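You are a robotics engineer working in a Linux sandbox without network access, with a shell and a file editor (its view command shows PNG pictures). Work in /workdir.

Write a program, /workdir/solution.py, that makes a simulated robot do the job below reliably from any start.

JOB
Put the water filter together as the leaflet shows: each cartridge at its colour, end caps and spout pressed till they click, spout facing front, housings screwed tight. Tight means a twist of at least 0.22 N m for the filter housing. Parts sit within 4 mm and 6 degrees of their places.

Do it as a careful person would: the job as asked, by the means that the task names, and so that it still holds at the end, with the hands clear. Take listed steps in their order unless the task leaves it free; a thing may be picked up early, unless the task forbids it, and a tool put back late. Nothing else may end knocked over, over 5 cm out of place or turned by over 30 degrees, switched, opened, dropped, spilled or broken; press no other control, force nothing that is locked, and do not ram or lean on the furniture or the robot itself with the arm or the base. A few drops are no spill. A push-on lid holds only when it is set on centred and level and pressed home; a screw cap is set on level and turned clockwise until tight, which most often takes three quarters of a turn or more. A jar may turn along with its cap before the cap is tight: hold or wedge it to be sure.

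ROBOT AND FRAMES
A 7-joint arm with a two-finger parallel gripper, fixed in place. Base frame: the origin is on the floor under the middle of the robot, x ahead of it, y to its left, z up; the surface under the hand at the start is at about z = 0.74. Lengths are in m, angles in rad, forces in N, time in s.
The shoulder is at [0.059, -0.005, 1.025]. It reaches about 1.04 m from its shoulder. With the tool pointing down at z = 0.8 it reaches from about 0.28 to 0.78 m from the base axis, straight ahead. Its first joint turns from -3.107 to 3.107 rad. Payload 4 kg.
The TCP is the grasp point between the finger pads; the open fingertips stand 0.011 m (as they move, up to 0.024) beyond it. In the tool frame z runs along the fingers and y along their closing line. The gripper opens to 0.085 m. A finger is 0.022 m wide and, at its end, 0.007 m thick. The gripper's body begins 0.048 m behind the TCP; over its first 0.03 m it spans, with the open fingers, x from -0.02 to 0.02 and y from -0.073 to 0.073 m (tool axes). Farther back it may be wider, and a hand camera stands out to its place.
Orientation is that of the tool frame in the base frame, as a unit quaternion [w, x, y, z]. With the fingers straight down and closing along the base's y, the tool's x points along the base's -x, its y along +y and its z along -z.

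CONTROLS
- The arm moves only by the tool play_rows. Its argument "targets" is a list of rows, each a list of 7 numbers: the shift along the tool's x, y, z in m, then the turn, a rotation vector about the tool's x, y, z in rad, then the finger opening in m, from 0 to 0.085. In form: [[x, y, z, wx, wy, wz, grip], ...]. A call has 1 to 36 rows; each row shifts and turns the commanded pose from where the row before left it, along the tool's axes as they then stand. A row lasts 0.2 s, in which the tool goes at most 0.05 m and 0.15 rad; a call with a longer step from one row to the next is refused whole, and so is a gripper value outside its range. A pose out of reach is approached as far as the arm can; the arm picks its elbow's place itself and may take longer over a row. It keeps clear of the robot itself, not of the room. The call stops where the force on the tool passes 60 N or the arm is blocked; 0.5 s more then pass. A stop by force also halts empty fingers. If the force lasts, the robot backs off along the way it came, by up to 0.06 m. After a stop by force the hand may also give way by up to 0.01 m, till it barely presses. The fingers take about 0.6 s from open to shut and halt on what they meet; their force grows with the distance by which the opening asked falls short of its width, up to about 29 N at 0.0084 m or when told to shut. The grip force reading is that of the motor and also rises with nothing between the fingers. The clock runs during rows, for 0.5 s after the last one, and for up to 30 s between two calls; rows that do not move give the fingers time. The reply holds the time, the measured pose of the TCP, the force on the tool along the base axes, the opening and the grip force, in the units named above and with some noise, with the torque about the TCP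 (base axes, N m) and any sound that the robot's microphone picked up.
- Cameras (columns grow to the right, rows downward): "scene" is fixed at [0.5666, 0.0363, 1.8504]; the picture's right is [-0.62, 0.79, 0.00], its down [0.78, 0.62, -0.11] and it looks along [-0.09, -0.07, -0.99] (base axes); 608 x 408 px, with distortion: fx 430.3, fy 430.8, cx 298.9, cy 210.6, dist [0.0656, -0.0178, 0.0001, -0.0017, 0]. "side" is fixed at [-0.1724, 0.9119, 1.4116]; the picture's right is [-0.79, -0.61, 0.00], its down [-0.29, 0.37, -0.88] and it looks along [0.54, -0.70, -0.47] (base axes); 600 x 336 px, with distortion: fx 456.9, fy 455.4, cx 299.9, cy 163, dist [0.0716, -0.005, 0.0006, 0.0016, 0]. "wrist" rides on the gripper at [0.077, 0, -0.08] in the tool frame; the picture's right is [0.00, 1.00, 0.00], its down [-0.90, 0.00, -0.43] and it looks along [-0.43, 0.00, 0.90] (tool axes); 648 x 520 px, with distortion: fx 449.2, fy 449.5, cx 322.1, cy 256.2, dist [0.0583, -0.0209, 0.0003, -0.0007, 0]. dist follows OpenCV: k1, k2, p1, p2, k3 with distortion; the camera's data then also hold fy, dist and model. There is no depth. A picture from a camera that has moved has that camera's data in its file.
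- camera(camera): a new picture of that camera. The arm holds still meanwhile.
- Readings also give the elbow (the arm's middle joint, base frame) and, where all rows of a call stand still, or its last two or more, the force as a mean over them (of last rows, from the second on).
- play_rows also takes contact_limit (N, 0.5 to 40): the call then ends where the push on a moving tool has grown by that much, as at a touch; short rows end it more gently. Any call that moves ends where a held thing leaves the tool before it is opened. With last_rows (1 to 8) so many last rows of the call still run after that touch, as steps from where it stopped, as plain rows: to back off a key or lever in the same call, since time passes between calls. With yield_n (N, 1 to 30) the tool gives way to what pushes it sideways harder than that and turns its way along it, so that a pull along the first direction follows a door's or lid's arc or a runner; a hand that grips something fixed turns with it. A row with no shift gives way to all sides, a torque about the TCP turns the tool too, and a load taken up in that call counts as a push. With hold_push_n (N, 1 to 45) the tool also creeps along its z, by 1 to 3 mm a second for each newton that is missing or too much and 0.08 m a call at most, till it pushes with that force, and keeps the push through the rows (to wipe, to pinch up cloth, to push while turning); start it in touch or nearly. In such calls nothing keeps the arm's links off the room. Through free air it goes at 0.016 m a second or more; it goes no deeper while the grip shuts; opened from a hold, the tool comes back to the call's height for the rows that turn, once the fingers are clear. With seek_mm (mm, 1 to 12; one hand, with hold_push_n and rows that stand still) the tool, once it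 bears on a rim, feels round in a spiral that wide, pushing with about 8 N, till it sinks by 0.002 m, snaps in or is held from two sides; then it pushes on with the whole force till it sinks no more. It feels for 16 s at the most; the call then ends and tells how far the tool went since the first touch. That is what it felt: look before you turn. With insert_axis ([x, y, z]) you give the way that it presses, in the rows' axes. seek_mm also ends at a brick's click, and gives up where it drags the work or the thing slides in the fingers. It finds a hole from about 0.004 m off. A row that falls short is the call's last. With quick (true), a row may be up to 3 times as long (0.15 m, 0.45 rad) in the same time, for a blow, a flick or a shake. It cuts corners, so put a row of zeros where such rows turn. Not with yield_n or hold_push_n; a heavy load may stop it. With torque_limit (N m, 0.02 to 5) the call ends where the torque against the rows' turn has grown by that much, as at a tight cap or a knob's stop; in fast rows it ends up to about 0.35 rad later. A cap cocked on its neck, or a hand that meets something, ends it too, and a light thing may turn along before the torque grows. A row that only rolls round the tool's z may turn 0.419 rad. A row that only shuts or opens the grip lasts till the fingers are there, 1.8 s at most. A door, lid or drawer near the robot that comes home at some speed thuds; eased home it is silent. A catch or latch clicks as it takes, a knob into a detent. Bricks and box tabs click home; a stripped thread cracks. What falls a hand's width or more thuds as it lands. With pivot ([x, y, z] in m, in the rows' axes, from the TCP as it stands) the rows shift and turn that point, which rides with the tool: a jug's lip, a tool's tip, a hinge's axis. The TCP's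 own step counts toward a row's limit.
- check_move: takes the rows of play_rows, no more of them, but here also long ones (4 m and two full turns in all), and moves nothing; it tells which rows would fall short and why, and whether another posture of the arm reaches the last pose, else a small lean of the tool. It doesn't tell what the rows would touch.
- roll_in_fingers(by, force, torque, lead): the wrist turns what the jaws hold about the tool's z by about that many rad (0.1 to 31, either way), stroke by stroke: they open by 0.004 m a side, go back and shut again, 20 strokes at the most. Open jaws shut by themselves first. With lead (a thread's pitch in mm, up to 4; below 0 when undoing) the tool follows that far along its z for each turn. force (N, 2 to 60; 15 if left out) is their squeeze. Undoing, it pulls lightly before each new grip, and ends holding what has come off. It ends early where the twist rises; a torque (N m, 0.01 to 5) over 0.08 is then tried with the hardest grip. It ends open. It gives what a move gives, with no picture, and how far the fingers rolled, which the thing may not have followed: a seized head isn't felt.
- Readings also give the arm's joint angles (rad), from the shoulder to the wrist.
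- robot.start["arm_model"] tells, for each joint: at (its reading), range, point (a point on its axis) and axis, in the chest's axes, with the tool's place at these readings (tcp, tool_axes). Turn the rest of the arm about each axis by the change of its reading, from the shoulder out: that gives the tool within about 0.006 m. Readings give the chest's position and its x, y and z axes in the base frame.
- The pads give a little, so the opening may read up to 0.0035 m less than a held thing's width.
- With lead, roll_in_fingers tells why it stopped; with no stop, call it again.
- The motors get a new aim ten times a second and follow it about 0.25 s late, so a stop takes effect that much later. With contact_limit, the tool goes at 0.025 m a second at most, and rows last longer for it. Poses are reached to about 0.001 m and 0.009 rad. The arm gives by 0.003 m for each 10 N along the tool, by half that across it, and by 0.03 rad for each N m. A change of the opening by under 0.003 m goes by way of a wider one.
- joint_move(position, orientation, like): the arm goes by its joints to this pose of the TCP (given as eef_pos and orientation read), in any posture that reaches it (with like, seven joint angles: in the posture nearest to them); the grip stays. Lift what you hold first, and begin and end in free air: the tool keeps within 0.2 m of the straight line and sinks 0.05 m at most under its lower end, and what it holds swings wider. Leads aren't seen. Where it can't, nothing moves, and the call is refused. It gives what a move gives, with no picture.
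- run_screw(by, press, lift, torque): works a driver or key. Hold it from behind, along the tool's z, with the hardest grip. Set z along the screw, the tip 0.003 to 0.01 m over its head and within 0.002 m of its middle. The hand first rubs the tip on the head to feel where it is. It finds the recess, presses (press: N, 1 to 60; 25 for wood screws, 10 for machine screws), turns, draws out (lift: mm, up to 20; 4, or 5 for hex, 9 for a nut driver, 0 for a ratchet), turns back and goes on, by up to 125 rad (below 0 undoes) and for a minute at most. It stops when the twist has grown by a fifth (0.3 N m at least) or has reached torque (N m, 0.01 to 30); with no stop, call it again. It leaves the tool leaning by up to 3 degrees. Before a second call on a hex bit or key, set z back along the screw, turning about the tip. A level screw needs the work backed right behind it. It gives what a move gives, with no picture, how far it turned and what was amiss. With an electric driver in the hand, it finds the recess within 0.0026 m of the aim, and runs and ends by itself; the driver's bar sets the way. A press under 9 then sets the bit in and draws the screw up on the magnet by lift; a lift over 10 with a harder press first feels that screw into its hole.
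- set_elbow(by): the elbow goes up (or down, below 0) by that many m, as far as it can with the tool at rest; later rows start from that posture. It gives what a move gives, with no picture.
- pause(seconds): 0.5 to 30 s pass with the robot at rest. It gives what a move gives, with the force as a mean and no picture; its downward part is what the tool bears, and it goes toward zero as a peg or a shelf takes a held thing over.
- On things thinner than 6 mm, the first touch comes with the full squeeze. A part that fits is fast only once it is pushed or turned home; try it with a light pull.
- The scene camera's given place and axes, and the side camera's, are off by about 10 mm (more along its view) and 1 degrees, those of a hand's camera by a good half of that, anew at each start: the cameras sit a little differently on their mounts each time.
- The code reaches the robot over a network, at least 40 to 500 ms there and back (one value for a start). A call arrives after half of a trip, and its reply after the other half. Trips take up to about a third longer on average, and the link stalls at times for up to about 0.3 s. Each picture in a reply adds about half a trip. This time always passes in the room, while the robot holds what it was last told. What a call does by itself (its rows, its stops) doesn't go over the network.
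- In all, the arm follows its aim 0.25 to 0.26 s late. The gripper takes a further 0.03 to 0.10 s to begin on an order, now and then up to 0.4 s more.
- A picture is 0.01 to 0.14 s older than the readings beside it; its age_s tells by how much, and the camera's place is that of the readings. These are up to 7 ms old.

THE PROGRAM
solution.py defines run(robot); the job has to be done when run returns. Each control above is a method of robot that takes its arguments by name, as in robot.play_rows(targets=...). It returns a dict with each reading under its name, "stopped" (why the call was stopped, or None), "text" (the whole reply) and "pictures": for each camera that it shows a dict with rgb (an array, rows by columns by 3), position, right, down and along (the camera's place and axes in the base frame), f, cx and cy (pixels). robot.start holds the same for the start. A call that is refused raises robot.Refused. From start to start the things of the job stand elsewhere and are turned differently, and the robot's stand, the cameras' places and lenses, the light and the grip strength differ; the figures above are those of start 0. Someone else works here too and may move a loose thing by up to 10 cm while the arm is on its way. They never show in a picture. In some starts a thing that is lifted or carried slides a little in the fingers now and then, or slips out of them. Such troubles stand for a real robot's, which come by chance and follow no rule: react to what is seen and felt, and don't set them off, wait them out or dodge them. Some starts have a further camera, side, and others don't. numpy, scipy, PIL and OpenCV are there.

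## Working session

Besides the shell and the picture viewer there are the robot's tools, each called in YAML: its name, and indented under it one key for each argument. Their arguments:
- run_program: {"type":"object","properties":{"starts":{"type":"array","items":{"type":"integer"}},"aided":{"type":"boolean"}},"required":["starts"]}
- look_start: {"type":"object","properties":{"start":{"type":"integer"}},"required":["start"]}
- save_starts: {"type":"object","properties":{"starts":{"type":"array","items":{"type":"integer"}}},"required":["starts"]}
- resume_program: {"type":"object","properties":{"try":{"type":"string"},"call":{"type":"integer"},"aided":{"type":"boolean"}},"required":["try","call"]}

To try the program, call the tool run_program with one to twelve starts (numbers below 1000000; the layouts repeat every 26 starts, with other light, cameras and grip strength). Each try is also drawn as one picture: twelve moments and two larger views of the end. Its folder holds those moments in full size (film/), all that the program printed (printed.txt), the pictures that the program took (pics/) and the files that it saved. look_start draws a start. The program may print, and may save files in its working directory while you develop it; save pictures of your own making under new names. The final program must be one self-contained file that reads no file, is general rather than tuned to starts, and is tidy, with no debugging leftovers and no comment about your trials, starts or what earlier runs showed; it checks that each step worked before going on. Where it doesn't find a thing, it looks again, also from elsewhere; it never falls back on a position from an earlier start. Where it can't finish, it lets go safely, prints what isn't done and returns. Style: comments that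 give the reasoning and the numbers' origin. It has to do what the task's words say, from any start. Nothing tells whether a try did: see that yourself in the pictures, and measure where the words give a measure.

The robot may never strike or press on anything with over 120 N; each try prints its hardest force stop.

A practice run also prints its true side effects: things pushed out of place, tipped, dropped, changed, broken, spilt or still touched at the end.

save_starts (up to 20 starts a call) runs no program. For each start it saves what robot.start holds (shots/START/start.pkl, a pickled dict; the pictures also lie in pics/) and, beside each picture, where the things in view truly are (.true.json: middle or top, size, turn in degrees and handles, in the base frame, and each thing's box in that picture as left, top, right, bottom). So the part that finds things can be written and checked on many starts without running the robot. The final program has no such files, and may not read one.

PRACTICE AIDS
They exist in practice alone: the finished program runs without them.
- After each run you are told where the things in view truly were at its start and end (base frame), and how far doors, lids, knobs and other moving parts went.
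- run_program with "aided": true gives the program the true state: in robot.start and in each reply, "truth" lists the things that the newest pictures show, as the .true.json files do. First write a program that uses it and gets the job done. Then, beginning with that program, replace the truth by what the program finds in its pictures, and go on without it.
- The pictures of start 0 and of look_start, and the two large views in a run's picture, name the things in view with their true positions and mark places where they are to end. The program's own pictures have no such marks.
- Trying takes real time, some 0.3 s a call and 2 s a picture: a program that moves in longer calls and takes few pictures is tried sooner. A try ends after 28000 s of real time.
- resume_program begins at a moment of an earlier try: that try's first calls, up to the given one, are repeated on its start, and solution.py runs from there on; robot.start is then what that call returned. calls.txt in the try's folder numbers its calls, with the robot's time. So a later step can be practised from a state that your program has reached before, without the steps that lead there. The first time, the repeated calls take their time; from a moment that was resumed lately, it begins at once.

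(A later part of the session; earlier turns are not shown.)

```bash
cd /workdir; cat src/d_*.py src/e_*.py src/f_*.py
```

```text
# ---------------------------------------------------------------- reach and clearance

@dataclass
class Solid:
    """A box or an upright cylinder, in its own frame, that the hand has to keep clear of."""
    frame: np.ndarray
    half: np.ndarray
    round: bool = False
    floor: bool = False         # parts stand on it, so fingertips do come near it

    def distance(self, points):
        q = abs(carry(inverse(self.frame), points))
        out = q - self.half
        if self.round:
            out = np.stack([np.hypot(q[..., 0], q[..., 1]) - self.half[0], out[..., 2]], -1)
        return np.linalg.norm(np.maximum(out, 0), axis=-1) + np.minimum(out.max(-1), 0)

    def corners(self):
        x, y, z = self.half
        return carry(self.frame, rings([(x, -z), (x, z)], 16) if self.round else lattice([-x, x], [-y, y], [-z, z]))


def box(frame, xs, ys, zs, floor=False):
    spans = np.array([xs, ys, zs], float)
    return Solid(frame @ pose(spans.mean(1)), np.ptp(spans, axis=1) / 2, floor=floor)


def post(frame, radius, z0, z1, floor=False):
    return Solid(frame @ pose([0, 0, (z0 + z1) / 2]), np.array([radius, radius, (z1 - z0) / 2]), True, floor)


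def part_solids(kind, frame):
    if kind is SPOUT:
        return [post(frame, COLLAR_RADIUS, 0, BOW_LEVEL),
                box(frame, (-0.006, 2 * BOW_RADIUS + 0.006), (-0.008, 0.008), (BOW_LEVEL - 0.02, kind.height))]
    return [post(frame, kind.radius, 0, kind.height)]


def clearances(tools, points, solids, floor_gain=1):
    """For each tool pose, the least distance from the tool's points to the solids."""
    tools = np.asarray(tools)
    spots = points @ tools[:, :3, :3].transpose(0, 2, 1) + tools[:, None, :3, 3]
    return np.min([s.distance(spots).min(1) * (floor_gain if s.floor else 1) for s in solids], 0)


# The arm's upper arm, forearm, and wrist to TCP, from the joint points of its model.
SHOULDER, UPPER_ARM, FOREARM, WRIST = np.array([0.06, 0.0, 1.025]), 0.4208, 0.3144, 0.3096
NEAREST, FARTHEST = 0.29, 0.722         # shoulder to wrist: short of folded (0.244) and of straight (0.735)
ELBOW_UP = [0.0, 0.4, 0.0, 1.3, 0.0, 1.4, 0.0]      # the posture used throughout: last joint in mid range


def bearing(place):
    return heading(place - SHOULDER)


def hand_axes(yaw, tilt):
    """Fingers down, the camera's side towards yaw, and the fingers leant that way by tilt."""
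    return rot_z(yaw) @ rot([0, -tilt, 0]) @ np.diag([1.0, -1, -1])


def posture(tool):
    """With the elbow up: how far the wrist is from the shoulder, how much it bends, and how far the hand rolls."""
    x, y, z = tool[:3, :3].T
    to_wrist = tool[:3, 3] - WRIST * z - SHOULDER
    span, along = np.linalg.norm(to_wrist), unit(to_wrist)
    elbow_along = (UPPER_ARM ** 2 - FOREARM ** 2 + span ** 2) / (2 * span)
    elbow_up = np.sqrt(max(UPPER_ARM ** 2 - elbow_along ** 2, 0))
    forearm = unit(along * (span - elbow_along) - unit(UP - along * along[2]) * elbow_up)
    return span, np.arccos(np.clip(forearm @ z, -1, 1)), abs(np.arctan2(forearm @ y, forearm @ x))


def strain(tool):
    """How near a pose takes the arm to its limits: 0 is easy, over 1 is too far.

    The bend ends at 2.04, and at 0 the wrist flips. The roll ends at 3.05, and the elbow's own swing adds to it.
    """
    span, bend, roll = posture(tool)
    return max(0.0, (span - 0.68) / (FARTHEST + 0.001 - 0.68), (0.36 - span) / (0.36 - NEAREST + 0.001),
               (bend - 1.7) / 0.25, (0.6 - bend) / 0.35, (roll - 1.2) / 1.1)


def within_reach(tool):
    """The pose, drawn in towards the shoulder or pushed away from it as far as the arm needs."""
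    to_wrist = tool[:3, 3] - WRIST * tool[:3, 2] - SHOULDER
    span = np.linalg.norm(to_wrist)
    level = unit(to_wrist * [1, 1, 0]) * np.sqrt(max(np.clip(span, NEAREST, FARTHEST) ** 2 - to_wrist[2] ** 2, 0))
    tool = pose(level - to_wrist * [1, 1, 0]) @ tool
    # A high hand bends the wrist the less, the nearer it is.
    for _ in range(40):
        if posture(tool)[1] > 1.98:
            tool = pose(-0.004 * unit(level)) @ tool
    return tool


def straight(a, b, shares):
    turn = rotvec(a[:3, :3].T @ b[:3, :3])
    return [pose(a[:3, 3] + s * (b - a)[:3, 3], a[:3, :3] @ rot(s * turn)) for s in shares]


def swing(a, b, shares):
    """Poses from a to b on an arc round the shoulder, with the hand turning through its middle position."""
    def split(tool):
        around = bearing(tool[:3, 3])
        local = pose(axes=rot_z(-around)) @ pose(-SHOULDER) @ tool
        yaw = heading(np.cross(UP, local[:3, 1]))
        return np.array([around, yaw]), pose(local[:3, 3], rot_z(-yaw) @ local[:3, :3])

    (angles_a, local_a), (angles_b, local_b) = split(a), split(b)
    poses = []
    for s, local in zip(shares, straight(local_a, local_b, shares)):
        around, yaw = angles_a + s * (angles_b - angles_a)
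        poses.append(pose(SHOULDER, rot_z(around)) @ pose(local[:3, 3], rot_z(yaw) @ local[:3, :3]))
    return poses


def eased(a, b, step, turn_step=0.1):
    """Shares of the way from a to b, one a row, that start and end slowly."""
    shift, turn = separation(a, b)
    count = 1 + int(np.ceil(1.5 * max(shift / step, turn / turn_step)))
    s = np.arange(1, count + 1) / count
    return s * s * (3 - 2 * s)


def route(start, goal, points, solids, widened, room):
    """The two corners of the lowest way up, across and down that keeps the tool's points clear.

    The way across keeps 15 mm from the widened solids, with this much more room below. The ways up and down may come as near as
    4 mm, or as near as their ends are anyway.
    """
    least = np.minimum(clearances([start, goal], points, solids) - 0.002, 0.004)
    shares = np.linspace(0, 1, 25)
    for level in np.arange(min(start[2, 3], goal[2, 3]), 1.3, 0.015):
        a, b = (within_reach(raised(end, max(0, level - end[2, 3]))) for end in (start, goal))
        if (clearances([raised(within_reach(p), -room) for p in swing(a, b, shares)], points, widened).min() > 0.015
                and clearances(straight(start, a, shares[::3]), points, solids).min() > least[0]
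                and clearances(straight(goal, b, shares[::3]), points, solids).min() > least[1]):
            return a, b
    raise Trouble("there is no clear way for the hand")


def camera_pose(point, distance, yaw, tilt):
    """The tool pose from which the hand camera looks straight at a point; yaw counts from the point's bearing."""
    axes = hand_axes(bearing(point) + yaw, tilt)
    return pose(point - axes @ (CAMERA[:3, 3] + distance * CAMERA[:3, 2]), axes)


def overview_pose(around, out):
    """Looking straight down on the table at this bearing and this far out from the shoulder."""
    return camera_pose(np.r_[SHOULDER[:2], TABLE] + rot_z(around) @ [out, 0, 0], 0.59, 0, 25 * DEG)


def grip_spot(kind):
    """The spout is taken by its bow, over its centre of mass (10 mm from the stem): there it has no cause to swing."""
    return np.array([0.01 if kind is SPOUT else 0, 0, kind.grip_level])


def grip_pose(kind, yaw, tilt, floor):
    """Where the tool is, in an upright part's frame, when it holds the part with its tips above floor."""
    axes, tip = hand_axes(yaw, tilt), fingertip(kind.grip_width)
    tool = pose(grip_spot(kind) - axes[:, 2] * (tip - kind.grip_inset), axes)
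    return raised(tool, max(0, floor - tip_level(tool, kind.grip_width)))


def tip_level(tool, opening):
    """The height of the fingertips' lowest corner."""
    return carry(tool, lattice([-PAD_HALF, PAD_HALF], [-opening / 2, opening / 2], [fingertip(opening)]))[:, 2].min()


def backed_off(kind, frame, tool):
    """The tool drawn back along its fingers till they are 10 mm over the part."""
    top = carry(frame, skin(kind))[:, 2].max()
    return tool @ pose([0, 0, max(top + 0.01 - tip_level(tool, kind.grip_width), 0) / tool[2, 2]])


def awkwardness(kind, frame, tool, opening, lift, solids, slack=0.0):
    """A cost for holding a part at this frame, lifting it, and coming or going with open fingers.

    A plan is made without slack, so that it is still allowed with it when things turn out a little different.
    """
    tool = raised(tool, 0.005 * slack)
    above, back = raised(tool, lift), backed_off(kind, frame, tool)
    effort = max(strain(tool), strain(above), strain(back))
    if effort > 1 + 0.1 * slack:
        return np.inf
    points = np.vstack([hand_skin(opening), hand_skin(kind.grip_width)])      # closing fingers grow longer
    gap = clearances([above, *straight(tool, back, [0, 0.33, 0.67, 1])], points, solids, floor_gain=8).min()
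    if gap < 0.002 * (1 - slack):
        return np.inf
    return effort ** 2 + 3 * ramp(gap, 0.02, 0) ** 2 + 0.05 * abs(wrap(heading(tool[:, 0]) - bearing(tool[:3, 3])))


# ---------------------------------------------------------------- the arm

class Arm:
    """Moves in absolute poses, and pictures of the hand camera.

    Rows count from the commanded pose, and the joints stick some 0.5 mm to either side of it. Correcting
    from the readings would only hunt to and fro, so the commanded pose is kept track of instead.
    """

    def __init__(self, robot):
        self.robot, self.reply = robot, robot.start
        self.aim = self.reading         # the commanded pose, in the readings' terms
        self.bias = np.eye(4)           # from a pose as read to the pose that the camera tells
        self.opening = OPEN             # as last ordered
        self.mount = np.zeros(6)        # shift and turn of the camera from its nominal seat
        self.wood = None
        self.clicks = 0                 # how many replies have told of a snap so far

    @property
    def reading(self):
        w, x, y, z = self.reply["orientation"]
        return pose(self.reply["eef_pos"], Rotation.from_quat([x, y, z, w]).as_matrix())

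    @property
    def tool(self):
        return self.reading @ self.bias

    @property
    def ordered(self):
        return self.aim @ self.bias

    @property
    def width(self):
        return self.reply["width"]

    @property
    def joints(self):
        return self.reply["joint angles"]

    def call(self, control, **arguments):
        """Use one of the robot's controls; gives why it stopped, if it did."""
        try:
            self.reply = getattr(self.robot, control)(**arguments)
        except self.robot.Refused as refusal:
            raise Trouble(f"{control} was refused: {refusal}") from None
        self.clicks += bool(re.search("heard:.*(snap|click)", self.reply["text"]))
        return self.reply["stopped"]

    def follow(self, poses, **options):
        """Play a row for each pose, or more where one would be too long; gives why that stopped, if it did."""
        way = [self.aim]
        for goal in (p @ inverse(self.bias) for p in poses):
            shift, turn = separation(way[-1], goal)
            count = int(max(shift / 0.048, turn / 0.145)) + 1
            way += straight(way[-1], goal, np.arange(1, count + 1) / count)
        for first in range(0, len(way) - 1, 36):
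            chain = way[first:first + 37]
            steps = [inverse(a) @ b for a, b in zip(chain, chain[1:])]
            rows = [[*map(float, step[:3, 3]), *map(float, rotvec(step[:3, :3])), float(self.opening)] for step in steps]
            stopped = self.call("play_rows", targets=rows, **options)
            self.aim = chain[-1]
            if "out of reach" in self.reply["text"]:
                self.aim = self.reading
                raise Trouble("a pose was out of the arm's reach")
            if stopped:
                # After a stop the commanded pose lies on the rows' line, as far along as the tool got.
                line = [p for a, b in zip(chain, chain[1:]) for p in straight(a, b, np.linspace(0, 1, 16))]
                self.aim = min(line, key=lambda p: np.dot(separation(p, self.reading), [1, 0.05]))
                return stopped
        return None

    def move(self, goal, step=0.035, path=straight):
        """Go through free air, by at most this step a row."""
        start = self.ordered
        stopped = self.follow([within_reach(p) for p in path(start, goal, eased(start, goal, step))])
        if stopped:
            raise Trouble(f"a move was stopped: {stopped}")
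        # In free air the readings scatter round the commanded pose; a large gap means that a control has moved it.
        gap = np.dot(separation(self.aim, self.reading), [1, 0.15])
        self.aim, = straight(self.aim, self.reading, [1 if gap > 0.005 else 0.2])

    def feel(self, goal, limit):
        """Go straight at 15 mm a second, till the push has grown by the limit; tells whether it did."""
        start = self.ordered
        count = int(separation(start, goal)[0] / 0.003) + 1
        return bool(self.follow(straight(start, goal, np.arange(1, count + 1) / count), contact_limit=limit))

    def hold_still(self):
        self.follow([self.ordered])

    def set_fingers(self, opening):
        self.opening = min(opening, OPEN)
        self.hold_still()

    def wind_wrist(self, angle):
        """Roll about the fingers' own axis till the last joint reads about this angle, and set the elbow up again."""
        start, roll = self.ordered, self.joints[6] - angle
        self.follow([start @ pose(axes=rot_z(roll * share)) for share in (0.25, 0.5, 0.75, 1)])
        self.raise_elbow()

    def raise_elbow(self):
        """The elbow drifts aside as the wrist rolls, which takes the wrist's joints towards their ends."""
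        if abs(self.joints[2]) > 0.6:
            self.call("set_elbow", by=0.2)
            self.aim = self.reading

    def take_posture(self, goal):
        x, y, z, w = Rotation.from_matrix(goal[:3, :3]).as_quat().tolist()
        like = [bearing(goal[:3, 3]), *ELBOW_UP[1:]]
        stopped = self.call("joint_move", position=goal[:3, 3].tolist(), orientation=[w, x, y, z], like=like)
        self.aim = self.reading if stopped else goal

    def look(self):
        self.hold_still()       # a picture is older than its pose, so the arm has to be quite at rest
        picture = self.robot.camera(camera="wrist")["pictures"]["wrist"]
        view = View(picture, self.width, self.mount, self.wood)
        self.bias = inverse(self.reading) @ view.tool
        return view


# ---------------------------------------------------------------- what stands where

GOOD_FIT = 0.45         # a part in its place has over half of its visible outline on edges
NEEDED = {GASKET: 3, CAP: 3, HOUSING: 3, SPOUT: 1, **{kind: 1 for kind in CARTRIDGES.values()}}


@dataclass(eq=False)
class Part:
    kind: Kind
    pose: np.ndarray
    state: str = "loose"        # or "held", or "fitted"


class Bench:
    """The places of the base, the parts and the other things, as last seen."""

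    def __init__(self):
        self.base = self.leaflet = self.block = self.rest = None
        self.parts = []

    @property
    def table(self):
        return TABLE if self.base is None else self.base[2, 3] - PLATE_THICK

    def loose(self, kind=None):
        return [p for p in self.parts if p.state == "loose" and kind in (None, p.kind)]

    def missing(self, kind):
        return NEEDED[kind] - sum(p.kind is kind for p in self.parts)

    def socket(self, colour):
        return self.base @ pose([SOCKET_X[colour], 0, 0])

    def port(self):
        """Where the spout belongs: its bow points to the labelled front."""
        return self.base @ pose([PORT_X, 0, PORT_HEIGHT], rot_z(-np.pi / 2))

    def in_port(self, part):
        return part.kind is SPOUT and apart(part.pose, self.port()) < 0.01

    def sheet(self):
        return box(self.leaflet @ pose(axes=rot([0, np.arctan2(SHEET_BACK, SHEET_HEIGHT), 0])), (-0.005, 0.02),
                   (-SHEET_HALF - 0.005, SHEET_HALF + 0.005), (0, np.hypot(SHEET_BACK, SHEET_HEIGHT) + 0.005))

    def plate(self):
        return box(self.base, PLATE_X, PLATE_Y, (-PLATE_THICK, 0), floor=True)

    def board(self):
        x, y = REST_HALF
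        return box(self.rest, (-x, x), (-y, y), (0, REST_BOARD), floor=True)

    def solids(self, without=(), spare=0.0):
        """Everything to keep clear of; loose parts are widened by spare."""
        solids = [box(pose([0, 0, self.table]), (-2, 2), (-2, 2), (-1, 0), floor=True)]
        if self.base is not None:
            solids += [self.plate(), post(self.port(), PORT_RADIUS, -PORT_HEIGHT, 0, floor=True)]
            solids += [post(self.socket(colour), NECK_RADIUS, 0, NECK_HEIGHT, floor=True) for colour in SOCKET_X]
        if self.leaflet is not None:
            solids += [self.sheet(), box(self.leaflet, (SHEET_BACK, SHEET_FOOT), (-SHEET_HALF, SHEET_HALF), (0, SHEET_HEIGHT))]
        if self.block is not None:
            solids.append(box(self.block, BLOCK_X, BLOCK_Y, (0, BLOCK_HEIGHT), floor=True))
        if self.rest is not None:
            solids.append(self.board())
            solids += [box(self.rest @ pose([i * REST_PITCH, 0, 0]), (-RAILS_HALF, RAILS_HALF), (-REST_HALF[1], REST_HALF[1]),
                           (0, REST_HEIGHT), floor=True) for i in (-1, 0, 1)]
        for part in self.parts:
            if part not in without and part.state != "held":
                for solid in part_solids(part.kind, part.pose):
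                    solid.half[:2] += spare if part.state == "loose" else 0
                    solids.append(solid)
        return solids

    def bodies(self, parts):
        return [solid.corners() for part in parts for solid in part_solids(part.kind, part.pose)]

    def blockers(self, views, place, colour, without=()):
        """The bodies that would spoil an outline at this place: those before it, and those of its colour."""
        def spoils(part):
            middle = carry(part.pose, [0, 0, part.kind.height / 2])
            before = any(np.linalg.norm(middle - v.place) < np.linalg.norm(place - v.place) for v in views)
            return before or part.kind.colour == colour or part.state == "held"

        return self.bodies([part for part in self.parts if part not in without and spoils(part)])

    # The base

    def fit_base(self, views, start, spread, reach, mount=None):
        empty = all(p.state == "loose" for p in self.parts)
        return fit_outlines(views, base_pieces(empty), start, [spread, spread, spread if mount is not None else 0, 0, 0, 5 * spread],
                            reach, blockers=self.bodies(self.parts), mount=mount)

    def move_base(self, base):
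        """The base stands loose on the table; what is on it goes along."""
        for part in self.parts:
            if part.state == "fitted" or self.in_port(part):
                part.pose = base @ inverse(self.base) @ part.pose
        self.base = base

    def check_base(self, views):
        """Tells whether the base is still in its place. One picture errs by 0.5 mm, so only more counts as a shift."""
        fit = self.fit_base(views, self.base, 0.002, 0.004)
        if fit.quality > 0.75 and np.dot(separation(fit.pose, self.base), [1, 0.1]) > 0.0012:
            self.move_base(fit.pose)
        return fit.quality > 0.6 or fit.seen < 0.1

    def find_base(self, views):
        """Its outline fits either way round, so both are tried: the labels and sockets decide."""
        (score, rough), = search(views, base_probes(), self.table + PLATE_THICK, np.arange(0, 360, 3) * DEG)
        view = min(views, key=lambda v: np.linalg.norm(v.project(rough[:3, 3]) - v.centre))
        fits = [self.fit_base([view], start, 0.01, 0.008) for start in (rough, rough @ pose([sum(PLATE_X), 0, 0], rot_z(np.pi)))]
        best = max(fits, key=lambda fit: fit.quality)
        return best.pose if score > 0.5 and best.quality > GOOD_FIT else None

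    # The other things. In the search a true pattern scores about twice as much as the best look-alike.

    def covers(self):
        """What hides the table, or could be taken for a part on it."""
        solids = [self.plate()] + ([] if self.leaflet is None else [self.sheet()])
        return [solid.corners() for solid in solids] + self.bodies(p for p in self.parts if p.state != "loose")

    def find_leaflet(self, views):
        (score, place), = search(views, leaflet_probes(), self.table, np.arange(-60, 61, 3) * DEG, blockers=[self.plate().corners()])
        if score > 0.6:
            self.leaflet = place

    def find_rest(self, views):
        (score, place), = search(views, rest_probes(), self.table, np.arange(0, 180, 2) * DEG, blockers=self.covers())
        if score > 0.4:
            self.rest = place

    def fit_block(self, views, start, spread):
        blockers = self.blockers(views, start[:3, 3], "pale", without=self.loose(SPOUT))
        return fit_outlines(views, BLOCK_PIECES, start, [spread, spread, 0, 0, 0, 15 * spread], spread, blockers=blockers)

    def find_block(self, views):
        """The spout is found by the block that it stands in, whose edges show far better than chrome."""
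        probes = block_probes() + [(colour, weight, points + UP * BLOCK_HEIGHT) for colour, weight, points in spout_probes()]
        found = search(views, probes, self.table, np.arange(0, 360, 4) * DEG, blockers=self.covers(), count=3, gap=0.1)
        fits = [(score, self.fit_block(views, rough, 0.008)) for score, rough in found]
        score, fit = max(fits, key=lambda entry: entry[0] + 2 * entry[1].quality)
        if score > 0.8 and fit.quality > GOOD_FIT and self.missing(SPOUT):
            self.block = fit.pose
            self.parts.append(Part(SPOUT, self.spout_in_block()))

    def spout_in_block(self):
        return raised(self.block, BLOCK_HEIGHT) @ pose(axes=rot([0, LEAN_IN_BLOCK, 0]))

    def fit_standing(self, views, kind, start, spread=0.004, rise=0.0, without=()):
        blockers = self.blockers(views, carry(start, [0, 0, kind.height / 2]), kind.colour, without)
        return fit_outlines(views, part_pieces(kind), start, [spread, spread, rise, 0, 0, 0], spread, blockers=blockers)

    def find_standing(self, views, kind):
        """Add the missing parts of a kind that stand on the table, or lie on the gaskets' rest."""
        found = []
        for level in (0, REST_HEIGHT) if kind is GASKET and self.rest is not None else (0,):
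            for score, rough in search(views, part_probes(kind), self.table + level, blockers=self.covers(), count=self.missing(kind) + 3):
                on_rest = self.rest is not None and self.board().distance(np.r_[rough[:2, 3], self.table]) < 0.005
                if on_rest == bool(level):
                    fit = self.fit_standing(views, kind, rough, 0.006)
                    found.append((score + fit.quality, fit.pose))
        for worth, place in sorted(found, key=lambda entry: -entry[0]):
            # Score and fit add up to about 1.4 or more for a true part, and to under 1 for shadows and the like.
            if worth > 1.15 and self.missing(kind) and all(apart(place, p.pose) > 0.8 * (kind.radius + p.kind.radius)
                                                            for p in self.parts if p.state != "held"):
                self.parts.append(Part(kind, place))

    def take_stock(self, views):
        """Find the loose things anew; tells whether every part is accounted for."""
        self.parts = [p for p in self.parts if p.state != "loose" or self.in_port(p)]
        self.find_leaflet(views)
        self.find_rest(views)
        for kind in NEEDED:
            if self.missing(kind):
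                self.find_block(views) if kind is SPOUT else self.find_standing(views, kind)
        return not any(self.missing(kind) for kind in NEEDED)

    def refit(self, part, view):
        """Fit a loose part near where it was last seen, as (the fit, the part's pose by it)."""
        if self.in_port(part):
            return self.fit_base([view], self.base, 0.002, 0.004), part.pose
        if part.kind is SPOUT:
            fit = self.fit_block([view], self.block, 0.005)
            return fit, fit.pose @ inverse(self.block) @ part.pose
        fit = self.fit_standing([view], part.kind, part.pose, 0.005, without=[part])
        return fit, fit.pose
```

```bash
cd /workdir; cat src/g_*.py
```

```text
# ---------------------------------------------------------------- handling

ALL_ROUND = np.arange(0, 360, 15) * DEG
MOVED_BY_OTHERS = 0.1
SLIDE = 0.025           # room under a carried part, should it slide down in the fingers


def approach_opening(kind):
    return min(kind.grip_width + 0.02, OPEN)


def any_way_round(seat):
    """The poses that a round part may take in its seat, as (extra cost, pose)."""
    return [(0, seat @ pose(axes=rot_z(yaw))) for yaw in ALL_ROUND]


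def between_pads(kind, held):
    """A part's pose in the tool frame, once the closing fingers have centred it and turned it flat to the pads."""
    flat = unit(held[:3, 1] * [0, 1, 0]) if kind is SPOUT else unit(held[:3, 2] * [1, 0, 1])
    return pose(held[:3, 3] * [1, 0, 1], rot(np.cross(held[:3, 1 if kind is SPOUT else 2], flat)) @ held[:3, :3])


class Handler:
    """Gets about, finds the parts, picks them up and lets them go."""

    def __init__(self, robot):
        self.arm, self.bench = Arm(robot), Bench()
        self.part = None                # what the fingers hold,
        self.held = None                # its pose in the tool frame,
        self.taken_from = None          # and where it stood
        self.fresh = True               # nothing has been handled since all things were last seen

    # Getting about

    def travel(self, goal, spare=0.0, descend=True):
        arm, bench = self.arm, self.bench
        points = hand_skin(arm.opening if self.part is None else self.part.kind.grip_width)
        if self.part:
            points = np.vstack([points, carry(self.held, skin(self.part.kind))])
        a, b = route(arm.ordered, goal, points, bench.solids(), bench.solids(spare=spare), SLIDE if self.part else 0)
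        for corner, path in ((a, straight), (b, swing), (goal, straight))[:3 if descend else 2]:
            if np.dot(separation(corner, arm.ordered), [1, 0.1]) > 0.001:
                arm.move(corner, path=path)
                if path is swing:
                    arm.raise_elbow()

    def look(self):
        view = self.arm.look()
        if self.part:
            self.part.pose = view.tool @ self.held
        return view

    def look_at(self, point, distance, yaw, tilt):
        """A picture from as near this viewpoint as the arm can get with room to spare."""
        solids = self.bench.solids(spare=0.03)
        options = [(abs(y - yaw) + 2 * abs(t - tilt) + 6 * (d - distance), camera_pose(point, d, y, t))
                   for d in distance + np.arange(0, 0.2, 0.04) for y in yaw + np.arange(-60, 61, 15) * DEG
                   for t in tilt + np.arange(-20, 31, 10) * DEG]
        for _, tool in sorted(options, key=lambda option: option[0]):
            if strain(tool) < 0.8 and clearances([tool], hand_skin(OPEN), solids)[0] > 0.03:
                self.travel(tool, MOVED_BY_OTHERS)
                return self.look()
        raise Trouble("there is no place to look from")

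    def overview(self, bearings, out=0.6):
        """Pictures straight down from 0.59 m over the table: each spans 0.85 by 0.68 m."""
        views = []
        for around in bearings:
            self.travel(within_reach(overview_pose(around * DEG, out)))
            views.append(self.look())
        return views

    # Finding everything

    def set_out(self):
        arm, bench = self.arm, self.bench
        arm.move(raised(arm.ordered, max(0.02, 1.12 - arm.tool[2, 3])))
        arm.take_posture(overview_pose(0, 0.6))
        views = self.overview([0])
        arm.wood = views[0].wood
        views += self.overview([-35, 35])
        bench.base = bench.find_base(views)
        if bench.base is None:
            views += self.overview([20, -20], 0.45)
            bench.base = bench.find_base(views)
        if bench.base is None:
            raise Trouble("the base was not found")
        # Only these two stand high enough to be in the way of the calibration.
        bench.find_leaflet(views)
        bench.find_block(views)
        self.calibrate(views)
        self.take_stock(views)

    def calibrate(self, overviews):
        """The camera sits some 7 mm and 0.6 degrees off its nominal seat; views of the base from all round tell how."""
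        arm, bench = self.arm, self.bench
        middle = carry(bench.base, [sum(PLATE_X) / 2, 0, 0])
        views = [self.look_at(middle, distance, yaw * DEG, tilt * DEG)
                 for distance, yaw, tilt in ((0.3, 75, 20), (0.3, 0, 45), (0.24, 0, 5), (0.3, -75, 20))]
        fit = bench.fit_base(views + overviews[:1], bench.base, 0.01, 0.015, mount=arm.mount)
        if fit.quality < 0.75:
            raise Trouble("the camera could not be calibrated on the base")
        arm.mount, bench.base = fit.mount, fit.pose
        for view in overviews:
            view.set_mount(arm.mount)

    def take_stock(self, views):
        if not self.bench.take_stock(views):
            self.bench.take_stock(views + self.overview([55, 18, -18, -55], 0.5) + self.overview([-25, 25], 0.7))
        self.fresh = True

    def look_round(self):
        """Something is not as it was: go up and find everything anew."""
        arm, bench = self.arm, self.bench
        if self.part:
            self.put_back()
        arm.opening = OPEN
        views = self.overview([-35, 0, 35] if bearing(arm.tool[:3, 3]) < 0 else [35, 0, -35])
        if not bench.check_base(views):
            base = bench.find_base(views)
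            if base is None:
                raise Trouble("the base was not found again")
            bench.move_base(base)
            middle = carry(base, [sum(PLATE_X) / 2, 0, 0])
            bench.check_base([self.look_at(middle, 0.4, yaw * DEG, 20 * DEG) for yaw in (-60, 60)])
        self.take_stock(views)

    def look_before_reaching(self, target):
        """Correct a part's place from a new picture, and make sure that those round it have not moved."""
        bench, view = self.bench, self.look()
        for part in bench.loose():
            if part is target or not self.fresh and apart(part.pose, target.pose) < 2 * MOVED_BY_OTHERS:
                fit, place = bench.refit(part, view)
                if fit.quality < GOOD_FIT if part is target else fit.seen > 0.6 and fit.quality < 0.3:
                    raise Trouble(f"the {part.kind.name} is not where it was")
                if part is target:
                    if part.kind is SPOUT and not bench.in_port(part):
                        bench.block = fit.pose
                    part.pose = place

    # Picking up

    def best_release(self, part, seats, held, lift, slack=1.0):
        """The one of a part's possible poses in its seat that suits the arm best, as (cost, pose)."""
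        bench, kind = self.bench, part.kind
        solids = bench.solids([part] + [p for p in bench.parts if p.state == "fitted" and apart(p.pose, seats[0][1]) < 0.02])
        return min(((extra + awkwardness(kind, frame, frame @ inverse(held), kind.grip_width + 0.01, lift, solids, slack), frame)
                    for extra, frame in seats), key=lambda option: option[0])

    def best_grip(self, part, seats, lift):
        """The tool's pose in the part's frame. The part stays upright, so one tilt serves both ends."""
        kind, bench = part.kind, self.bench
        solids = bench.solids([part])
        floor = max(kind.tip_floor, bench.table + 0.001 - part.pose[2, 3])
        # A round part can be turned to suit any grip, so only its easiest one of each tilt is followed up.
        groups = [[0], [np.pi]] if kind is SPOUT else [ALL_ROUND]
        best, best_cost = None, np.inf
        for tilt in sorted(np.arange(-40 if kind is SPOUT else 0, 56, 5) * DEG, key=abs):
            if 2 * tilt ** 2 > best_cost:
                break
            for yaws in groups:
                grips = [grip_pose(kind, yaw, tilt, floor) for yaw in yaws]
                costs = [awkwardness(kind, part.pose, part.pose @ grip, approach_opening(kind), 0.02, solids) for grip in grips]
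                if min(costs) < best_cost:
                    grip = grips[np.argmin(costs)]
                    cost = min(costs) + 2 * tilt ** 2 + self.best_release(part, seats, inverse(grip), lift, 0.0)[0]
                    if cost < best_cost:
                        best, best_cost = grip, cost
        if best is None:
            raise Trouble(f"the hand can't get at the {kind.name}")
        return best

    def pick(self, kind, seats, lift):
        """Take up the nearest part of a kind, with a grip that will also do at its seat."""
        arm = self.arm
        if not self.bench.loose(kind):
            raise Trouble(f"no {kind.name} was found")
        part = min(self.bench.loose(kind), key=lambda p: np.linalg.norm(p.pose[:3, 3] - SHOULDER))
        grip = self.best_grip(part, seats, lift)

        def before():
            return backed_off(kind, part.pose, part.pose @ grip)

        arm.opening = approach_opening(kind)
        self.travel(before(), MOVED_BY_OTHERS, descend=False)
        self.look_before_reaching(part)
        for _ in range(3):
            if np.dot(separation(arm.ordered, before()), [1, 0.05]) < 0.003:
                break
            self.travel(before())
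            self.look_before_reaching(part)
        self.fresh = False
        if arm.feel(part.pose @ grip, 4):
            raise Trouble(f"the fingers met something on the way to the {kind.name}")
        self.grasp(part)
        arm.move(raised(arm.ordered, 0.02), 0.01)

    def grasp(self, part):
        """Close on a part. The finger that touches first may rock a light one, which is then let down and taken again."""
        arm, kind, standing = self.arm, part.kind, part.pose
        for _ in range(3):
            arm.set_fingers(kind.grip_width + 0.005)
            arm.set_fingers(0)
            if abs(arm.width - kind.grip_width) > 0.004:
                width = arm.width
                arm.set_fingers(approach_opening(kind))
                raise Trouble(f"the fingers closed to {width * 1000:.0f} mm on the {kind.name}")
            view = self.look()
            held = between_pads(kind, inverse(view.tool) @ standing)
            fit = self.fit_held(view, kind, view.tool @ held)
            error = inverse(view.tool @ held) @ fit.pose
            if lean(error) < 2.5 * DEG or kind is not GASKET:
                break
        self.part, self.taken_from, part.state = part, standing, "held"
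        self.held = held @ error if kind is GASKET and fit.quality > GOOD_FIT else held

    def fit_held(self, view, kind, start):
        """The pads leave a part free in their own plane; a thin ring can also tip."""
        spread = [0.002, 0.0005, 0.003, 0.1 if kind is GASKET else 0, 0.03, 0]
        fit = fit_outlines([view], part_pieces(kind), start, spread, 0.003, view.tool[:3, :3], pivot=grip_spot(kind))
        # Farther than this it has caught some other outline.
        shift, turn = separation(start, fit.pose)
        return fit if shift < 0.015 and turn < 20 * DEG else Fit(start, 0.0, fit.seen)

    def gripping(self):
        return self.part is not None and abs(self.arm.width - self.part.kind.grip_width) < 0.005

    def check_hold(self, view, least=0.001):
        """See whether the part has slid in the fingers, by more than the least that counts."""
        kind = self.part.kind
        if not self.gripping():
            raise Trouble(f"the {kind.name} has left the fingers")
        start = view.tool @ self.held
        fit = self.fit_held(view, kind, start)
        if kind is SPOUT:
            return
        # It may have slid farther than one fit reaches, which it does downwards.
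        for drop in np.arange(0.005, min(kind.height, 0.05), 0.005):
            if fit.quality < 0.8:
                other = self.fit_held(view, kind, raised(start, -drop))
                fit = other if other.quality > fit.quality + 0.1 else fit
        if fit.quality > GOOD_FIT and np.dot(separation(start, fit.pose), [1, 0.01]) > least:
            self.held = inverse(view.tool) @ fit.pose
            self.part.pose = view.tool @ self.held

    # Setting down

    def line_up(self, seats, lift):
        """Hold the part this high over its seat, check both, and give the pose that it is to take there."""
        bench, first = self.bench, self.bench.base
        for _ in range(4):
            held, base = self.held, bench.base
            cost, frame = self.best_release(self.part, [(extra, base @ inverse(first) @ seat) for extra, seat in seats], held, lift)
            if cost == np.inf:
                break
            self.travel(within_reach(raised(frame, lift + SLIDE) @ inverse(held)), MOVED_BY_OTHERS)
            view = self.look()
            self.check_hold(view)
            if not bench.check_base([view]):
                raise Trouble("the base is not where it was")
            if np.dot(separation(held, self.held), [1, 0.05]) < 0.005:
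                return bench.base @ inverse(base) @ frame
        raise Trouble(f"the hand can't set the {self.part.kind.name} down as it holds it")

    def lower(self, frame, entry, limit, done):
        """Lower the part to this pose, into an opening that begins entry above it; gives the pose aimed at last.

        done tells from the part's height over that pose whether it went in. A part that has landed on the
        rim is lifted and tried where the opening is now likeliest: the play is about 1 mm, so each miss rules
        out a disc of that radius. Errors are largest along the pads, and now and then several times the usual.
        """
        arm, held = self.arm, self.held
        along = unit(np.cross(UP, (frame @ inverse(held))[:3, 1]))
        steps = lattice(np.arange(-40, 41) * 0.0003, np.arange(-12, 13) * 0.0003, [0])
        offsets = steps @ np.array([along, np.cross(UP, along), UP])
        prior = (1 + (steps[:, 0] / 0.002) ** 2) ** -1.2 * np.exp(-0.5 * (steps[:, 1] / 0.001) ** 2)
        chance = prior
        for _ in range(30 if self.part.kind is SPOUT else 12):
            best = ndimage.gaussian_filter(chance.reshape(81, 25), 2).argmax()
            aim = pose(offsets[best]) @ frame
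            for height in (entry + 0.004, -0.004):
                if arm.feel(raised(aim, height) @ inverse(self.held), limit):
                    break
            if not self.gripping():
                raise Trouble(f"the {self.part.kind.name} has left the fingers")
            landed = (arm.tool @ self.held - frame)[:3, 3]
            if done(landed[2]):
                return aim
            arm.move(raised(arm.ordered, 0.008 + max(0, entry - landed[2])), 0.01)
            chance = chance * (0.1 + 0.9 * ramp(np.linalg.norm((offsets - landed)[:, :2], axis=1), 0.0005, 0.0013))
            before = self.held
            self.check_hold(self.look(), 0.001)
            if before is not self.held:
                chance = prior
            if separation(held, self.held)[1] > 8 * DEG:
                break
        raise Trouble(f"the {self.part.kind.name} did not go in")

    def let_go(self, frame, state):
        arm, part = self.arm, self.part
        part.pose, part.state, self.part = frame, state, None
        arm.set_fingers(part.kind.grip_width + 0.01)
        arm.move(backed_off(part.kind, frame, arm.ordered), 0.015)
        return part

    def put_back(self):
        """Return the held part to where it was taken from."""
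        part = self.part
        _, frame = self.best_release(part, [(0, self.taken_from)] if part.kind is SPOUT else any_way_round(self.taken_from), self.held, 0.03)
        self.travel(raised(frame, 0.03) @ inverse(self.held), MOVED_BY_OTHERS)
        self.arm.feel(raised(frame, -0.01) @ inverse(self.held), 3)
        self.let_go(frame, "loose")

    def stand_clear(self):
        """Go straight up, which frees open fingers and a held part alike."""
        arm = self.arm
        arm.aim = arm.reading
        if self.part and not self.gripping():
            self.bench.parts.remove(self.part)
            self.part = None
        if self.part is None:
            arm.set_fingers(arm.width + 0.005)
        lowest = tip_level(arm.tool, arm.width) if self.part is None else (arm.tool @ self.held)[2, 3]
        arm.move(raised(arm.ordered, max(0.01, self.bench.table + 0.16 - lowest)), 0.02)
        arm.wind_wrist(np.clip(arm.joints[6], -1.5, 1.5))
```

```bash
cd /workdir; cat src/h_*.py; cat dev.py exp.py; cat sub.py tu.py; cat ov.py; cat st.py lg.sh
```

```text
# ---------------------------------------------------------------- the leaflet's steps

TIGHT = 0.35            # N m: well over the 0.22 asked for, and under the 0.5 at which the base begins to slide
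TRIES = 5


class Job(Handler):
    def __init__(self, robot):
        super().__init__(robot)
        self.fitted = {}                # by kind and socket

    def bring(self, kind, seats, lift):
        if self.part is None:
            self.pick(kind, seats, lift)
        return self.line_up(seats, lift)

    def confirm(self, part, seat):
        """Make sure from a picture, and if need be from two more, that a released part sits in its seat."""
        bench, kind = self.bench, part.kind
        middle = carry(seat, [0, 0, kind.height / 2])
        for more in ((), (-50, 50)):
            views = [self.look_at(middle, 0.25, yaw * DEG, 10 * DEG) for yaw in more] or [self.look()]
            fit = bench.fit_standing(views, kind, seat, 0.003, rise=0.002, without=[part])
            if fit.quality > GOOD_FIT and apart(fit.pose, seat) < 0.003 and abs(fit.pose[2, 3] - seat[2, 3]) < 0.003:
                part.pose = raised(fit.pose, seat[2, 3] - fit.pose[2, 3])
                return
        bench.parts.remove(part)
        raise Trouble(f"the {kind.name} does not sit in its place")

    def fit_gasket(self, colour):
        # The fingertips reach under the ring, so it is let go some way over the plate, though well down on the neck.
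        seats = [(50 * drop, frame) for drop in np.arange(0.006, 0.013, 0.002) for _, frame in any_way_round(raised(self.bench.socket(colour), drop))]
        frame = self.bring(GASKET, seats, NECK_HEIGHT + 0.01)
        entry = self.bench.base[2, 3] + NECK_HEIGHT - frame[2, 3]
        self.lower(frame, entry, 3, lambda height: height < entry / 2)
        seat = self.bench.socket(colour)
        self.confirm(self.let_go(seat, "fitted"), seat)

    def fit_cartridge(self, colour):
        frame = self.bring(CARTRIDGES[colour], any_way_round(self.bench.socket(colour)), NECK_HEIGHT + 0.012)
        self.lower(frame, NECK_HEIGHT, 4, lambda height: height < 0.008)
        self.confirm(self.let_go(frame, "fitted"), self.bench.socket(colour))

    def press_home(self, frame, entry):
        """Lower a snap-in part till it clicks, which takes about 4 N; it gets up to 15 N if it is in but silent."""
        arm, before = self.arm, self.arm.clicks

        def clicked(height):
            for force in (8, 15):
                if arm.clicks == before and height < entry - 0.0035:
                    arm.feel(raised(arm.ordered, -0.008), force)
            return arm.clicks > before

        self.lower(frame, entry, 4, clicked)

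    def fit_cap(self, colour):
        cartridge, = [p for p in self.bench.parts if p.kind is CARTRIDGES[colour]]
        entry = NIPPLE[-1][1] - CARTRIDGE_BODY
        frame = self.bring(CAP, any_way_round(raised(cartridge.pose, CARTRIDGE_BODY)), entry + 0.012)
        self.press_home(frame, entry)
        self.confirm(self.let_go(frame, "fitted"), frame)

    def fit_housing(self, colour):
        bench = self.bench
        if not any(p.kind is HOUSING and p.state == "fitted" and apart(p.pose, bench.socket(colour)) < 0.01 for p in bench.parts):
            # It goes down over the capped cartridge and 4 mm over the neck, where the thread begins.
            entry = CARTRIDGE_BODY + CAP.height - THREAD_START
            frame = self.bring(HOUSING, any_way_round(raised(bench.socket(colour), THREAD_START)), entry + 0.01)
            self.lower(frame, entry, 4, lambda height: height < (NECK_HEIGHT - THREAD_START) / 2)
            self.let_go(frame, "fitted")
        self.screw_tight(next(p for p in bench.parts if p.kind is HOUSING and apart(p.pose, bench.socket(colour)) < 0.01), colour)

    def screw_tight(self, housing, colour):
        """Take the housing anew, upright and on its axis, and turn it down till the twist has twice stopped the wrist."""
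        arm, bench = self.arm, self.bench
        socket = bench.socket(colour)
        standing = pose(np.r_[socket[:2, 3], housing.pose[2, 3]])
        # The strokes roll the last joint down by up to 2.7 rad, so they begin a little above its middle.
        grip = standing @ grip_pose(HOUSING, bearing(socket[:3, 3]) + 0.5, 0, 0)
        arm.opening = approach_opening(HOUSING)
        self.travel(backed_off(HOUSING, standing, grip))
        if arm.feel(grip, 4):
            raise Trouble("the fingers met something on the way to the housing")
        # From its first touch the thread takes 3 turns; a stop with next to no turn before it confirms the one before.
        for _ in range(6):
            stopped = arm.call("roll_in_fingers", by=10, force=20, torque=TIGHT, lead=THREAD_PITCH * 1000)
            arm.aim, arm.opening = arm.reading, min(arm.width, OPEN)
            tight = bool(stopped) and "torque asked" in stopped and arm.reply["fingers rolled"] < 0.2
            if tight:
                break
            arm.wind_wrist(0.3)
        housing.pose = raised(socket, GASKET.height)
        arm.move(backed_off(HOUSING, standing, arm.ordered), 0.015)
        arm.wind_wrist(np.clip(arm.joints[6], -1, 1))
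        if not tight:
            raise Trouble("the housing did not come tight")
        bench.check_base([self.look()])
        self.confirm(housing, raised(bench.socket(colour), GASKET.height))

    def fit_spout(self):
        """Once it has clicked the spout won't turn, but before that it can rest in the port.

        Where no grip serves both at the block and facing front, it is set there facing another way, and taken anew.
        """
        arm, bench = self.arm, self.bench
        for _ in range(3):
            # Its bow may not point towards the housings, which lie at -90 degrees from the front.
            seats = [(0 if yaw == 0 else 4 + abs(yaw), bench.port() @ pose(axes=rot_z(yaw))) for yaw in np.arange(-45, 226, 15) * DEG]
            frame = self.bring(SPOUT, seats, PEG_LENGTH + 0.01)
            if separation(frame, bench.port())[1] < 5 * DEG:
                self.press_home(frame, PEG_LENGTH)
                turned = wrap(heading((arm.tool @ self.held)[:, 0]) - heading(bench.port()[:, 0]))
                self.let_go(bench.port(), "fitted")
                if abs(turned) > 6 * DEG:
                    raise Trouble(f"the spout clicked in {turned / DEG:.0f} degrees off the front")
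                return
            # 10 mm up, even the 4 mm that lower() adds stay short of the catch.
            self.lower(raised(frame, 0.01), PEG_LENGTH - 0.01, 3, lambda height: height < 0.002)
            self.let_go(raised(frame, 0.0015) @ pose(axes=rot([0, LEAN_IN_PORT, 0])), "loose")
        raise Trouble("the spout could not be turned to the front")

    def attempt(self, name, step, *arguments):
        """Carry out a step; after any trouble, look round and take it up again."""
        for tried in range(TRIES):
            try:
                if tried:
                    self.stand_clear()
                    if self.bench.parts:
                        self.look_round()
                step(*arguments)
                print(f"done: {name}")
                return True
            except Trouble as trouble:
                print(f"{name}: {trouble}")
        return False

    def finish(self):
        for action in (self.stand_clear, lambda: self.part and self.put_back(), self.stand_clear):
            try:
                action()
            except Trouble as trouble:
                print(f"on leaving: {trouble}")


def run(robot):
    job = Job(robot)
    steps = [("finding the parts", job.set_out)]
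    for name, step in (("gasket", job.fit_gasket), ("cartridge", job.fit_cartridge), ("end cap", job.fit_cap), ("housing", job.fit_housing)):
        steps += [(f"{name} at the {colour} label", step, colour) for colour in SOCKET_X]
    steps.append(("spout", job.fit_spout))
    while steps and job.attempt(*steps[0]):
        steps.pop(0)
    job.finish()
    print("NOT done: " + ", ".join(step[0] for step in steps) if steps else "the filter is assembled")


# ======== dev
import pickle, re, time, sys, os
_LOG=open('log.txt','w'); _FITS=[]; _VIEWS=[]
def log(*a): _LOG.write(' '.join(map(str,a))+'\n'); _LOG.flush()
def mm(v): return np.round(np.asarray(v)*1000,1).tolist()
class Rec:
    def __init__(s,r,n0=0): s.r=r; s.start=r.start; s.Refused=r.Refused; s.n=n0; s.t=r.start.get('time_s',0)
    def __getattr__(s,name):
        def f(**k):
            o=getattr(s.r,name)(**k); s.n+=1
            fr=sys._getframe(1); ch=[]
            while fr and len(ch)<7:
                if fr.f_code.co_name not in('call','follow','_f','_l','run','f','<module>','<listcomp>'): ch.append(fr.f_code.co_name)
                if fr.f_code.co_name=='run': break
                fr=fr.f_back
            ch='<'.join(ch[:3])
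            if name=='camera': log('#%d camera %s'%(s.n,ch)); return o
            s.t=o['time_s']
            ex=[l for l in o['text'].split('\n') if not l.startswith(('chest','elbow','joints allow','time_s','eef_pos','orientation','force:','moment:','width','gripper_force','joint angles'))]
            kk={a:(len(b) if a=='targets' else b) for a,b in k.items() if a not in('like','orientation','position')}
            log('#%d %.1f %s %s %s p=%s F=%s M=%s w=%.1f/%.0f j=%s %s'%(s.n,s.t,name if name!='play_rows' else '',ch,list(kk.items()) if len(kk)>1 or name!='play_rows' else kk['targets'],mm(o['eef_pos']),o['force'],o['moment'],o['width']*1000,o['gripper_force'],np.round(o['joint angles'],1).tolist(),' | '.join(ex)))
            return o
        return f
_REC=[None]
_follow=Arm.follow
def _f(self,poses,**o):
    r=_follow(self,poses,**o); d=inverse(self.aim)@self.reading
    log('   off',mm((self.reading-self.aim)[:3,3]),mm(rotvec(d[:3,:3]))); return r
Arm.follow=_f
_look=Arm.look
def _l(self):
    v=_look(self); v.n=_REC[0].n; _VIEWS.append((v.n,v.opening,v.wood,self.mount)); log('   bias',mm(self.bias[:3,3]),mm(rotvec(self.bias[:3,:3]))); return v
Arm.look=_l
_fit=fit_outlines
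def fit_outlines(views,pieces,start,spread,reach=0.005,axes=np.eye(3),blockers=(),mount=None,pivot=(0,0,0)):
    f=_fit(views,pieces,start,spread,reach,axes,blockers,mount,pivot)
    fr=sys._getframe(1); who=[]
    while fr and len(who)<2:
        if not fr.f_code.co_name.startswith('<'): who.append(fr.f_code.co_name)
        fr=fr.f_back
    if 'find_standing' not in who:
        log('   fit %d %s %s q=%.2f seen=%.2f at=%s d=%s r=%s'%(len(_FITS),'<'.join(who),next((k.colour for k in _KINDS.values() if pieces is part_pieces(k)),pieces[0][0]),f.quality,f.seen,mm(f.pose[:3,3]),mm(axes.T@(f.pose-start)[:3,3]),np.round(axes.T@rotvec(f.pose[:3,:3]@start[:3,:3].T)/DEG,2).tolist()), mm(f.mount) if mount is not None else '')
        _FITS.append(dict(views=[v.n for v in views],pieces=[tuple(p) for p in pieces],start=start,spread=spread,reach=reach,axes=axes,blockers=blockers,pivot=pivot,fit=f.pose))
    return f
_KINDS={k.name:k for k in (GASKET,CAP,HOUSING,SPOUT,*CARTRIDGES.values())}
class _P(pickle.Pickler):
    def persistent_id(s,o):
        if isinstance(o,Kind): return o.name
        if isinstance(o,Rec): return 'robot'
        if isinstance(o,type) and o.__name__ in('Job','Handler','Arm','Bench','Part','Solid','View','Fit'): return 'cls:'+o.__name__
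class _U(pickle.Unpickler):
    def persistent_load(s,i): return _REC[0] if i=='robot' else globals()[i[4:]] if i.startswith('cls:') else _KINDS[i]
def save(job,tag):
    r=job.arm.reply; job.arm.reply=None
    with open('ck_%d.pkl'%_REC[0].n,'wb') as f: _P(f).dump(job)
    job.arm.reply=r; log('=== checkpoint',tag,'call',_REC[0].n); dump()
def dump(): pickle.dump((_VIEWS,_FITS),open('fits.pkl','wb'))
def restore(robot,path):
    rec=_REC[0]=Rec(robot,int(re.search(r'ck_(\d+)',path).group(1)))
    job=_U(open(path,'rb')).load(); job.arm.reply=robot.start
    if 'eef_pos' not in robot.start: job.arm.reply=rec.play_rows(targets=[[0,0,0,0,0,0,float(job.arm.opening)]])
    return job
_run=run; _attempt=Job.attempt; _print=print
def print(*a):
    log('>>>',*a)
    if not a[0].startswith('done'): _print('#%d'%_REC[0].n,*a)
def _att(self,name,step,*a):
    r=_attempt(self,name,step,*a); save(self,name); return r
Job.attempt=_att
_lr=Handler.look_round
def _look_round(self):
    if 'truth' in self.arm.reply:
        o=_REC[0].camera(camera='scene'); log('TRUTH',[(t['name'],t['centre'],t['tilt'],t['yaw']) for t in o['truth']])
    save(self,'look round'); _lr(self); log('STOCK',[(p.kind.name,p.state,mm(p.pose[:3,3])) for p in self.bench.parts])
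Handler.look_round=_look_round
TRIES=3
def run(robot):
    _REC[0]=Rec(robot)
    try: _run(_REC[0])
    except Exception:
        import traceback; t=traceback.format_exc(); log(t); _print('CRASH',[l[:110] for l in t.split('\n') if 'File' in l or 'Error' in l][-4:])
    finally: dump()
def sub(f,a,b):
    f='src/'+f if not f.startswith('/') else f
    s=open(f).read(); assert s.count(a)==1,(f,a,s.count(a)); open(f,'w').write(s.replace(a,b))
def between(f,a,b,new):
    f='src/'+f; s=open(f).read(); i=s.index(a); j=s.index(b,i) if b else len(s); open(f,'w').write(s[:i]+new+s[j:])
A,B,C,D,E,F,G,H='a_geo.py b_parts.py c_see.py d_room.py e_arm.py f_bench.py g_job.py h_steps.py'.split()
from ov import *
def cases(pattern='02[01]'):
    for d in sorted(glob.glob(f'runs/{pattern}_start*')):
        T=pickle.load(open(d+'/tumbled.pkl','rb')); R=Run(d[5:]+'/')
        for t,ns in T['things']: yield d[5:],R,t,ns,T
if __name__=='__main__':
    ims=[];lab=[]
    for d,R,t,ns,T in cases():
        c=np.array(t['centre']); moved=t['tilt']>5 or (('cap' in t['name'] and abs(c[2]-.747)>.002))
        if not moved: continue
        v=R.view(ns[0]); p=v.project(c).astype(int); h=int(v.pixels_per_metre(c)*(max(t['size'])*.62+.012))
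        im=cv2.copyMakeBorder(v.rgb[...,::-1].astype(np.uint8),h,h,h,h,0)[p[1]:p[1]+2*h,p[0]:p[0]+2*h]
        ims.append(cv2.resize(im,(200,200))); lab.append('%d %s t%d'%(len(ims)-1,d[2]+d[9:],t['tilt']))
    cv2.imwrite('v/a.png',mont(ims,8,1,lab)); print(len(ims))
"""ov.py run fit... : overlay fits"""
from lib import *
import pickle,json,glob,sys
from mont import mont
class Run:
    def __init__(s,run):
        s.d=glob.glob(f'runs/{run}'+('' if run[-1]=='/' else '*'))[0]; V,s.fits=pickle.load(open(s.d+'/fits.pkl','rb')); s.V={v[0]:v for v in V}
        s.files=sorted(glob.glob(s.d+'/pics/*_wrist.png'),key=lambda f:int(f.split('/')[-1].split('_')[0]))
        s.files=dict(zip([v[0] for v in V][::-1],s.files[::-1]))
    def view(s,n):
        f=s.files[n]; p=json.load(open(f[:-3]+'json')); p['rgb']=cv2.imread(f)[...,::-1]
        _,op,wood,mount=s.V[n]; v=View(p,op,mount); v.wood=wood; v.n=n; return v
def draw(v,pieces,frame,col=(0,255,0),im=None,k=2):
    if im is None: im=cv2.resize(v.rgb[...,::-1].astype(np.uint8),None,fx=k,fy=k,interpolation=cv2.INTER_CUBIC)
    for c,b,*_ in pieces:
        p,_=silhouette(v,frame,b)
        for x in (v.project(carry(frame,p))+.5)*k-.5: cv2.circle(im,(int(round(x[0])),int(round(x[1]))),1,col,-1)
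    return im
if __name__=='__main__':
    R=Run(sys.argv[1]); ims=[]
    for a in sys.argv[2:]:
        if a[0]=='p': ims.append(cv2.resize(R.view(int(a[1:])).rgb[...,::-1].astype(np.uint8),None,fx=2,fy=2)); continue
        f=R.fits[int(a)]; v=R.view(f['views'][0]); ims.append(draw(v,f['pieces'],f['fit']))
    n=len(ims); c=1 if n==1 else 2 if n<=4 else 3 if n<=9 else 4
    cv2.imwrite('v/a.png',mont(ims,c,{1:1,2:.6,3:.4,4:.3}[c],sys.argv[2:]))
"""st.py run: one-line summaries per start"""
import sys,glob,re
for d in sorted(glob.glob('runs/%s_*'%sys.argv[1]),key=lambda d:int(d.split('start')[1])):
    L=open(d+'/log.txt').read().split('\n'); n=0; out=[]
    for l in L:
        if l.startswith('#'): n=int(l.split()[0][1:])
        if re.search(sys.argv[2],l): out.append('%d:%s'%(n,re.sub(r' at=\[[^]]*\]|fit_|seen=|, ',lambda m:',' if m.group(0)==', ' else '',l.strip())[:int(sys.argv[3]) if len(sys.argv)>3 else 200]))
    print(d[5:],*out,sep='\n  ')
#!/bin/bash
# lg.sh run from to [width]
awk -v a=$2 -v b=$3 '/^#/{n=substr($1,2)+0} n>=a&&n<=b' runs/$1*/log.txt | grep -v "^   bias\| camera " | sed "s/ j=\[[^]]*\]//; s/ mean force:/ mF/; s/('targets', //; s/, /,/g; s/the force on the tool changed by.*as the tool got/TOUCH/" | cut -c1-${4:-700} | awk '/^   off/{printf " OFF %s",$2;next}{printf "\n%s",$0}'; echo
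```

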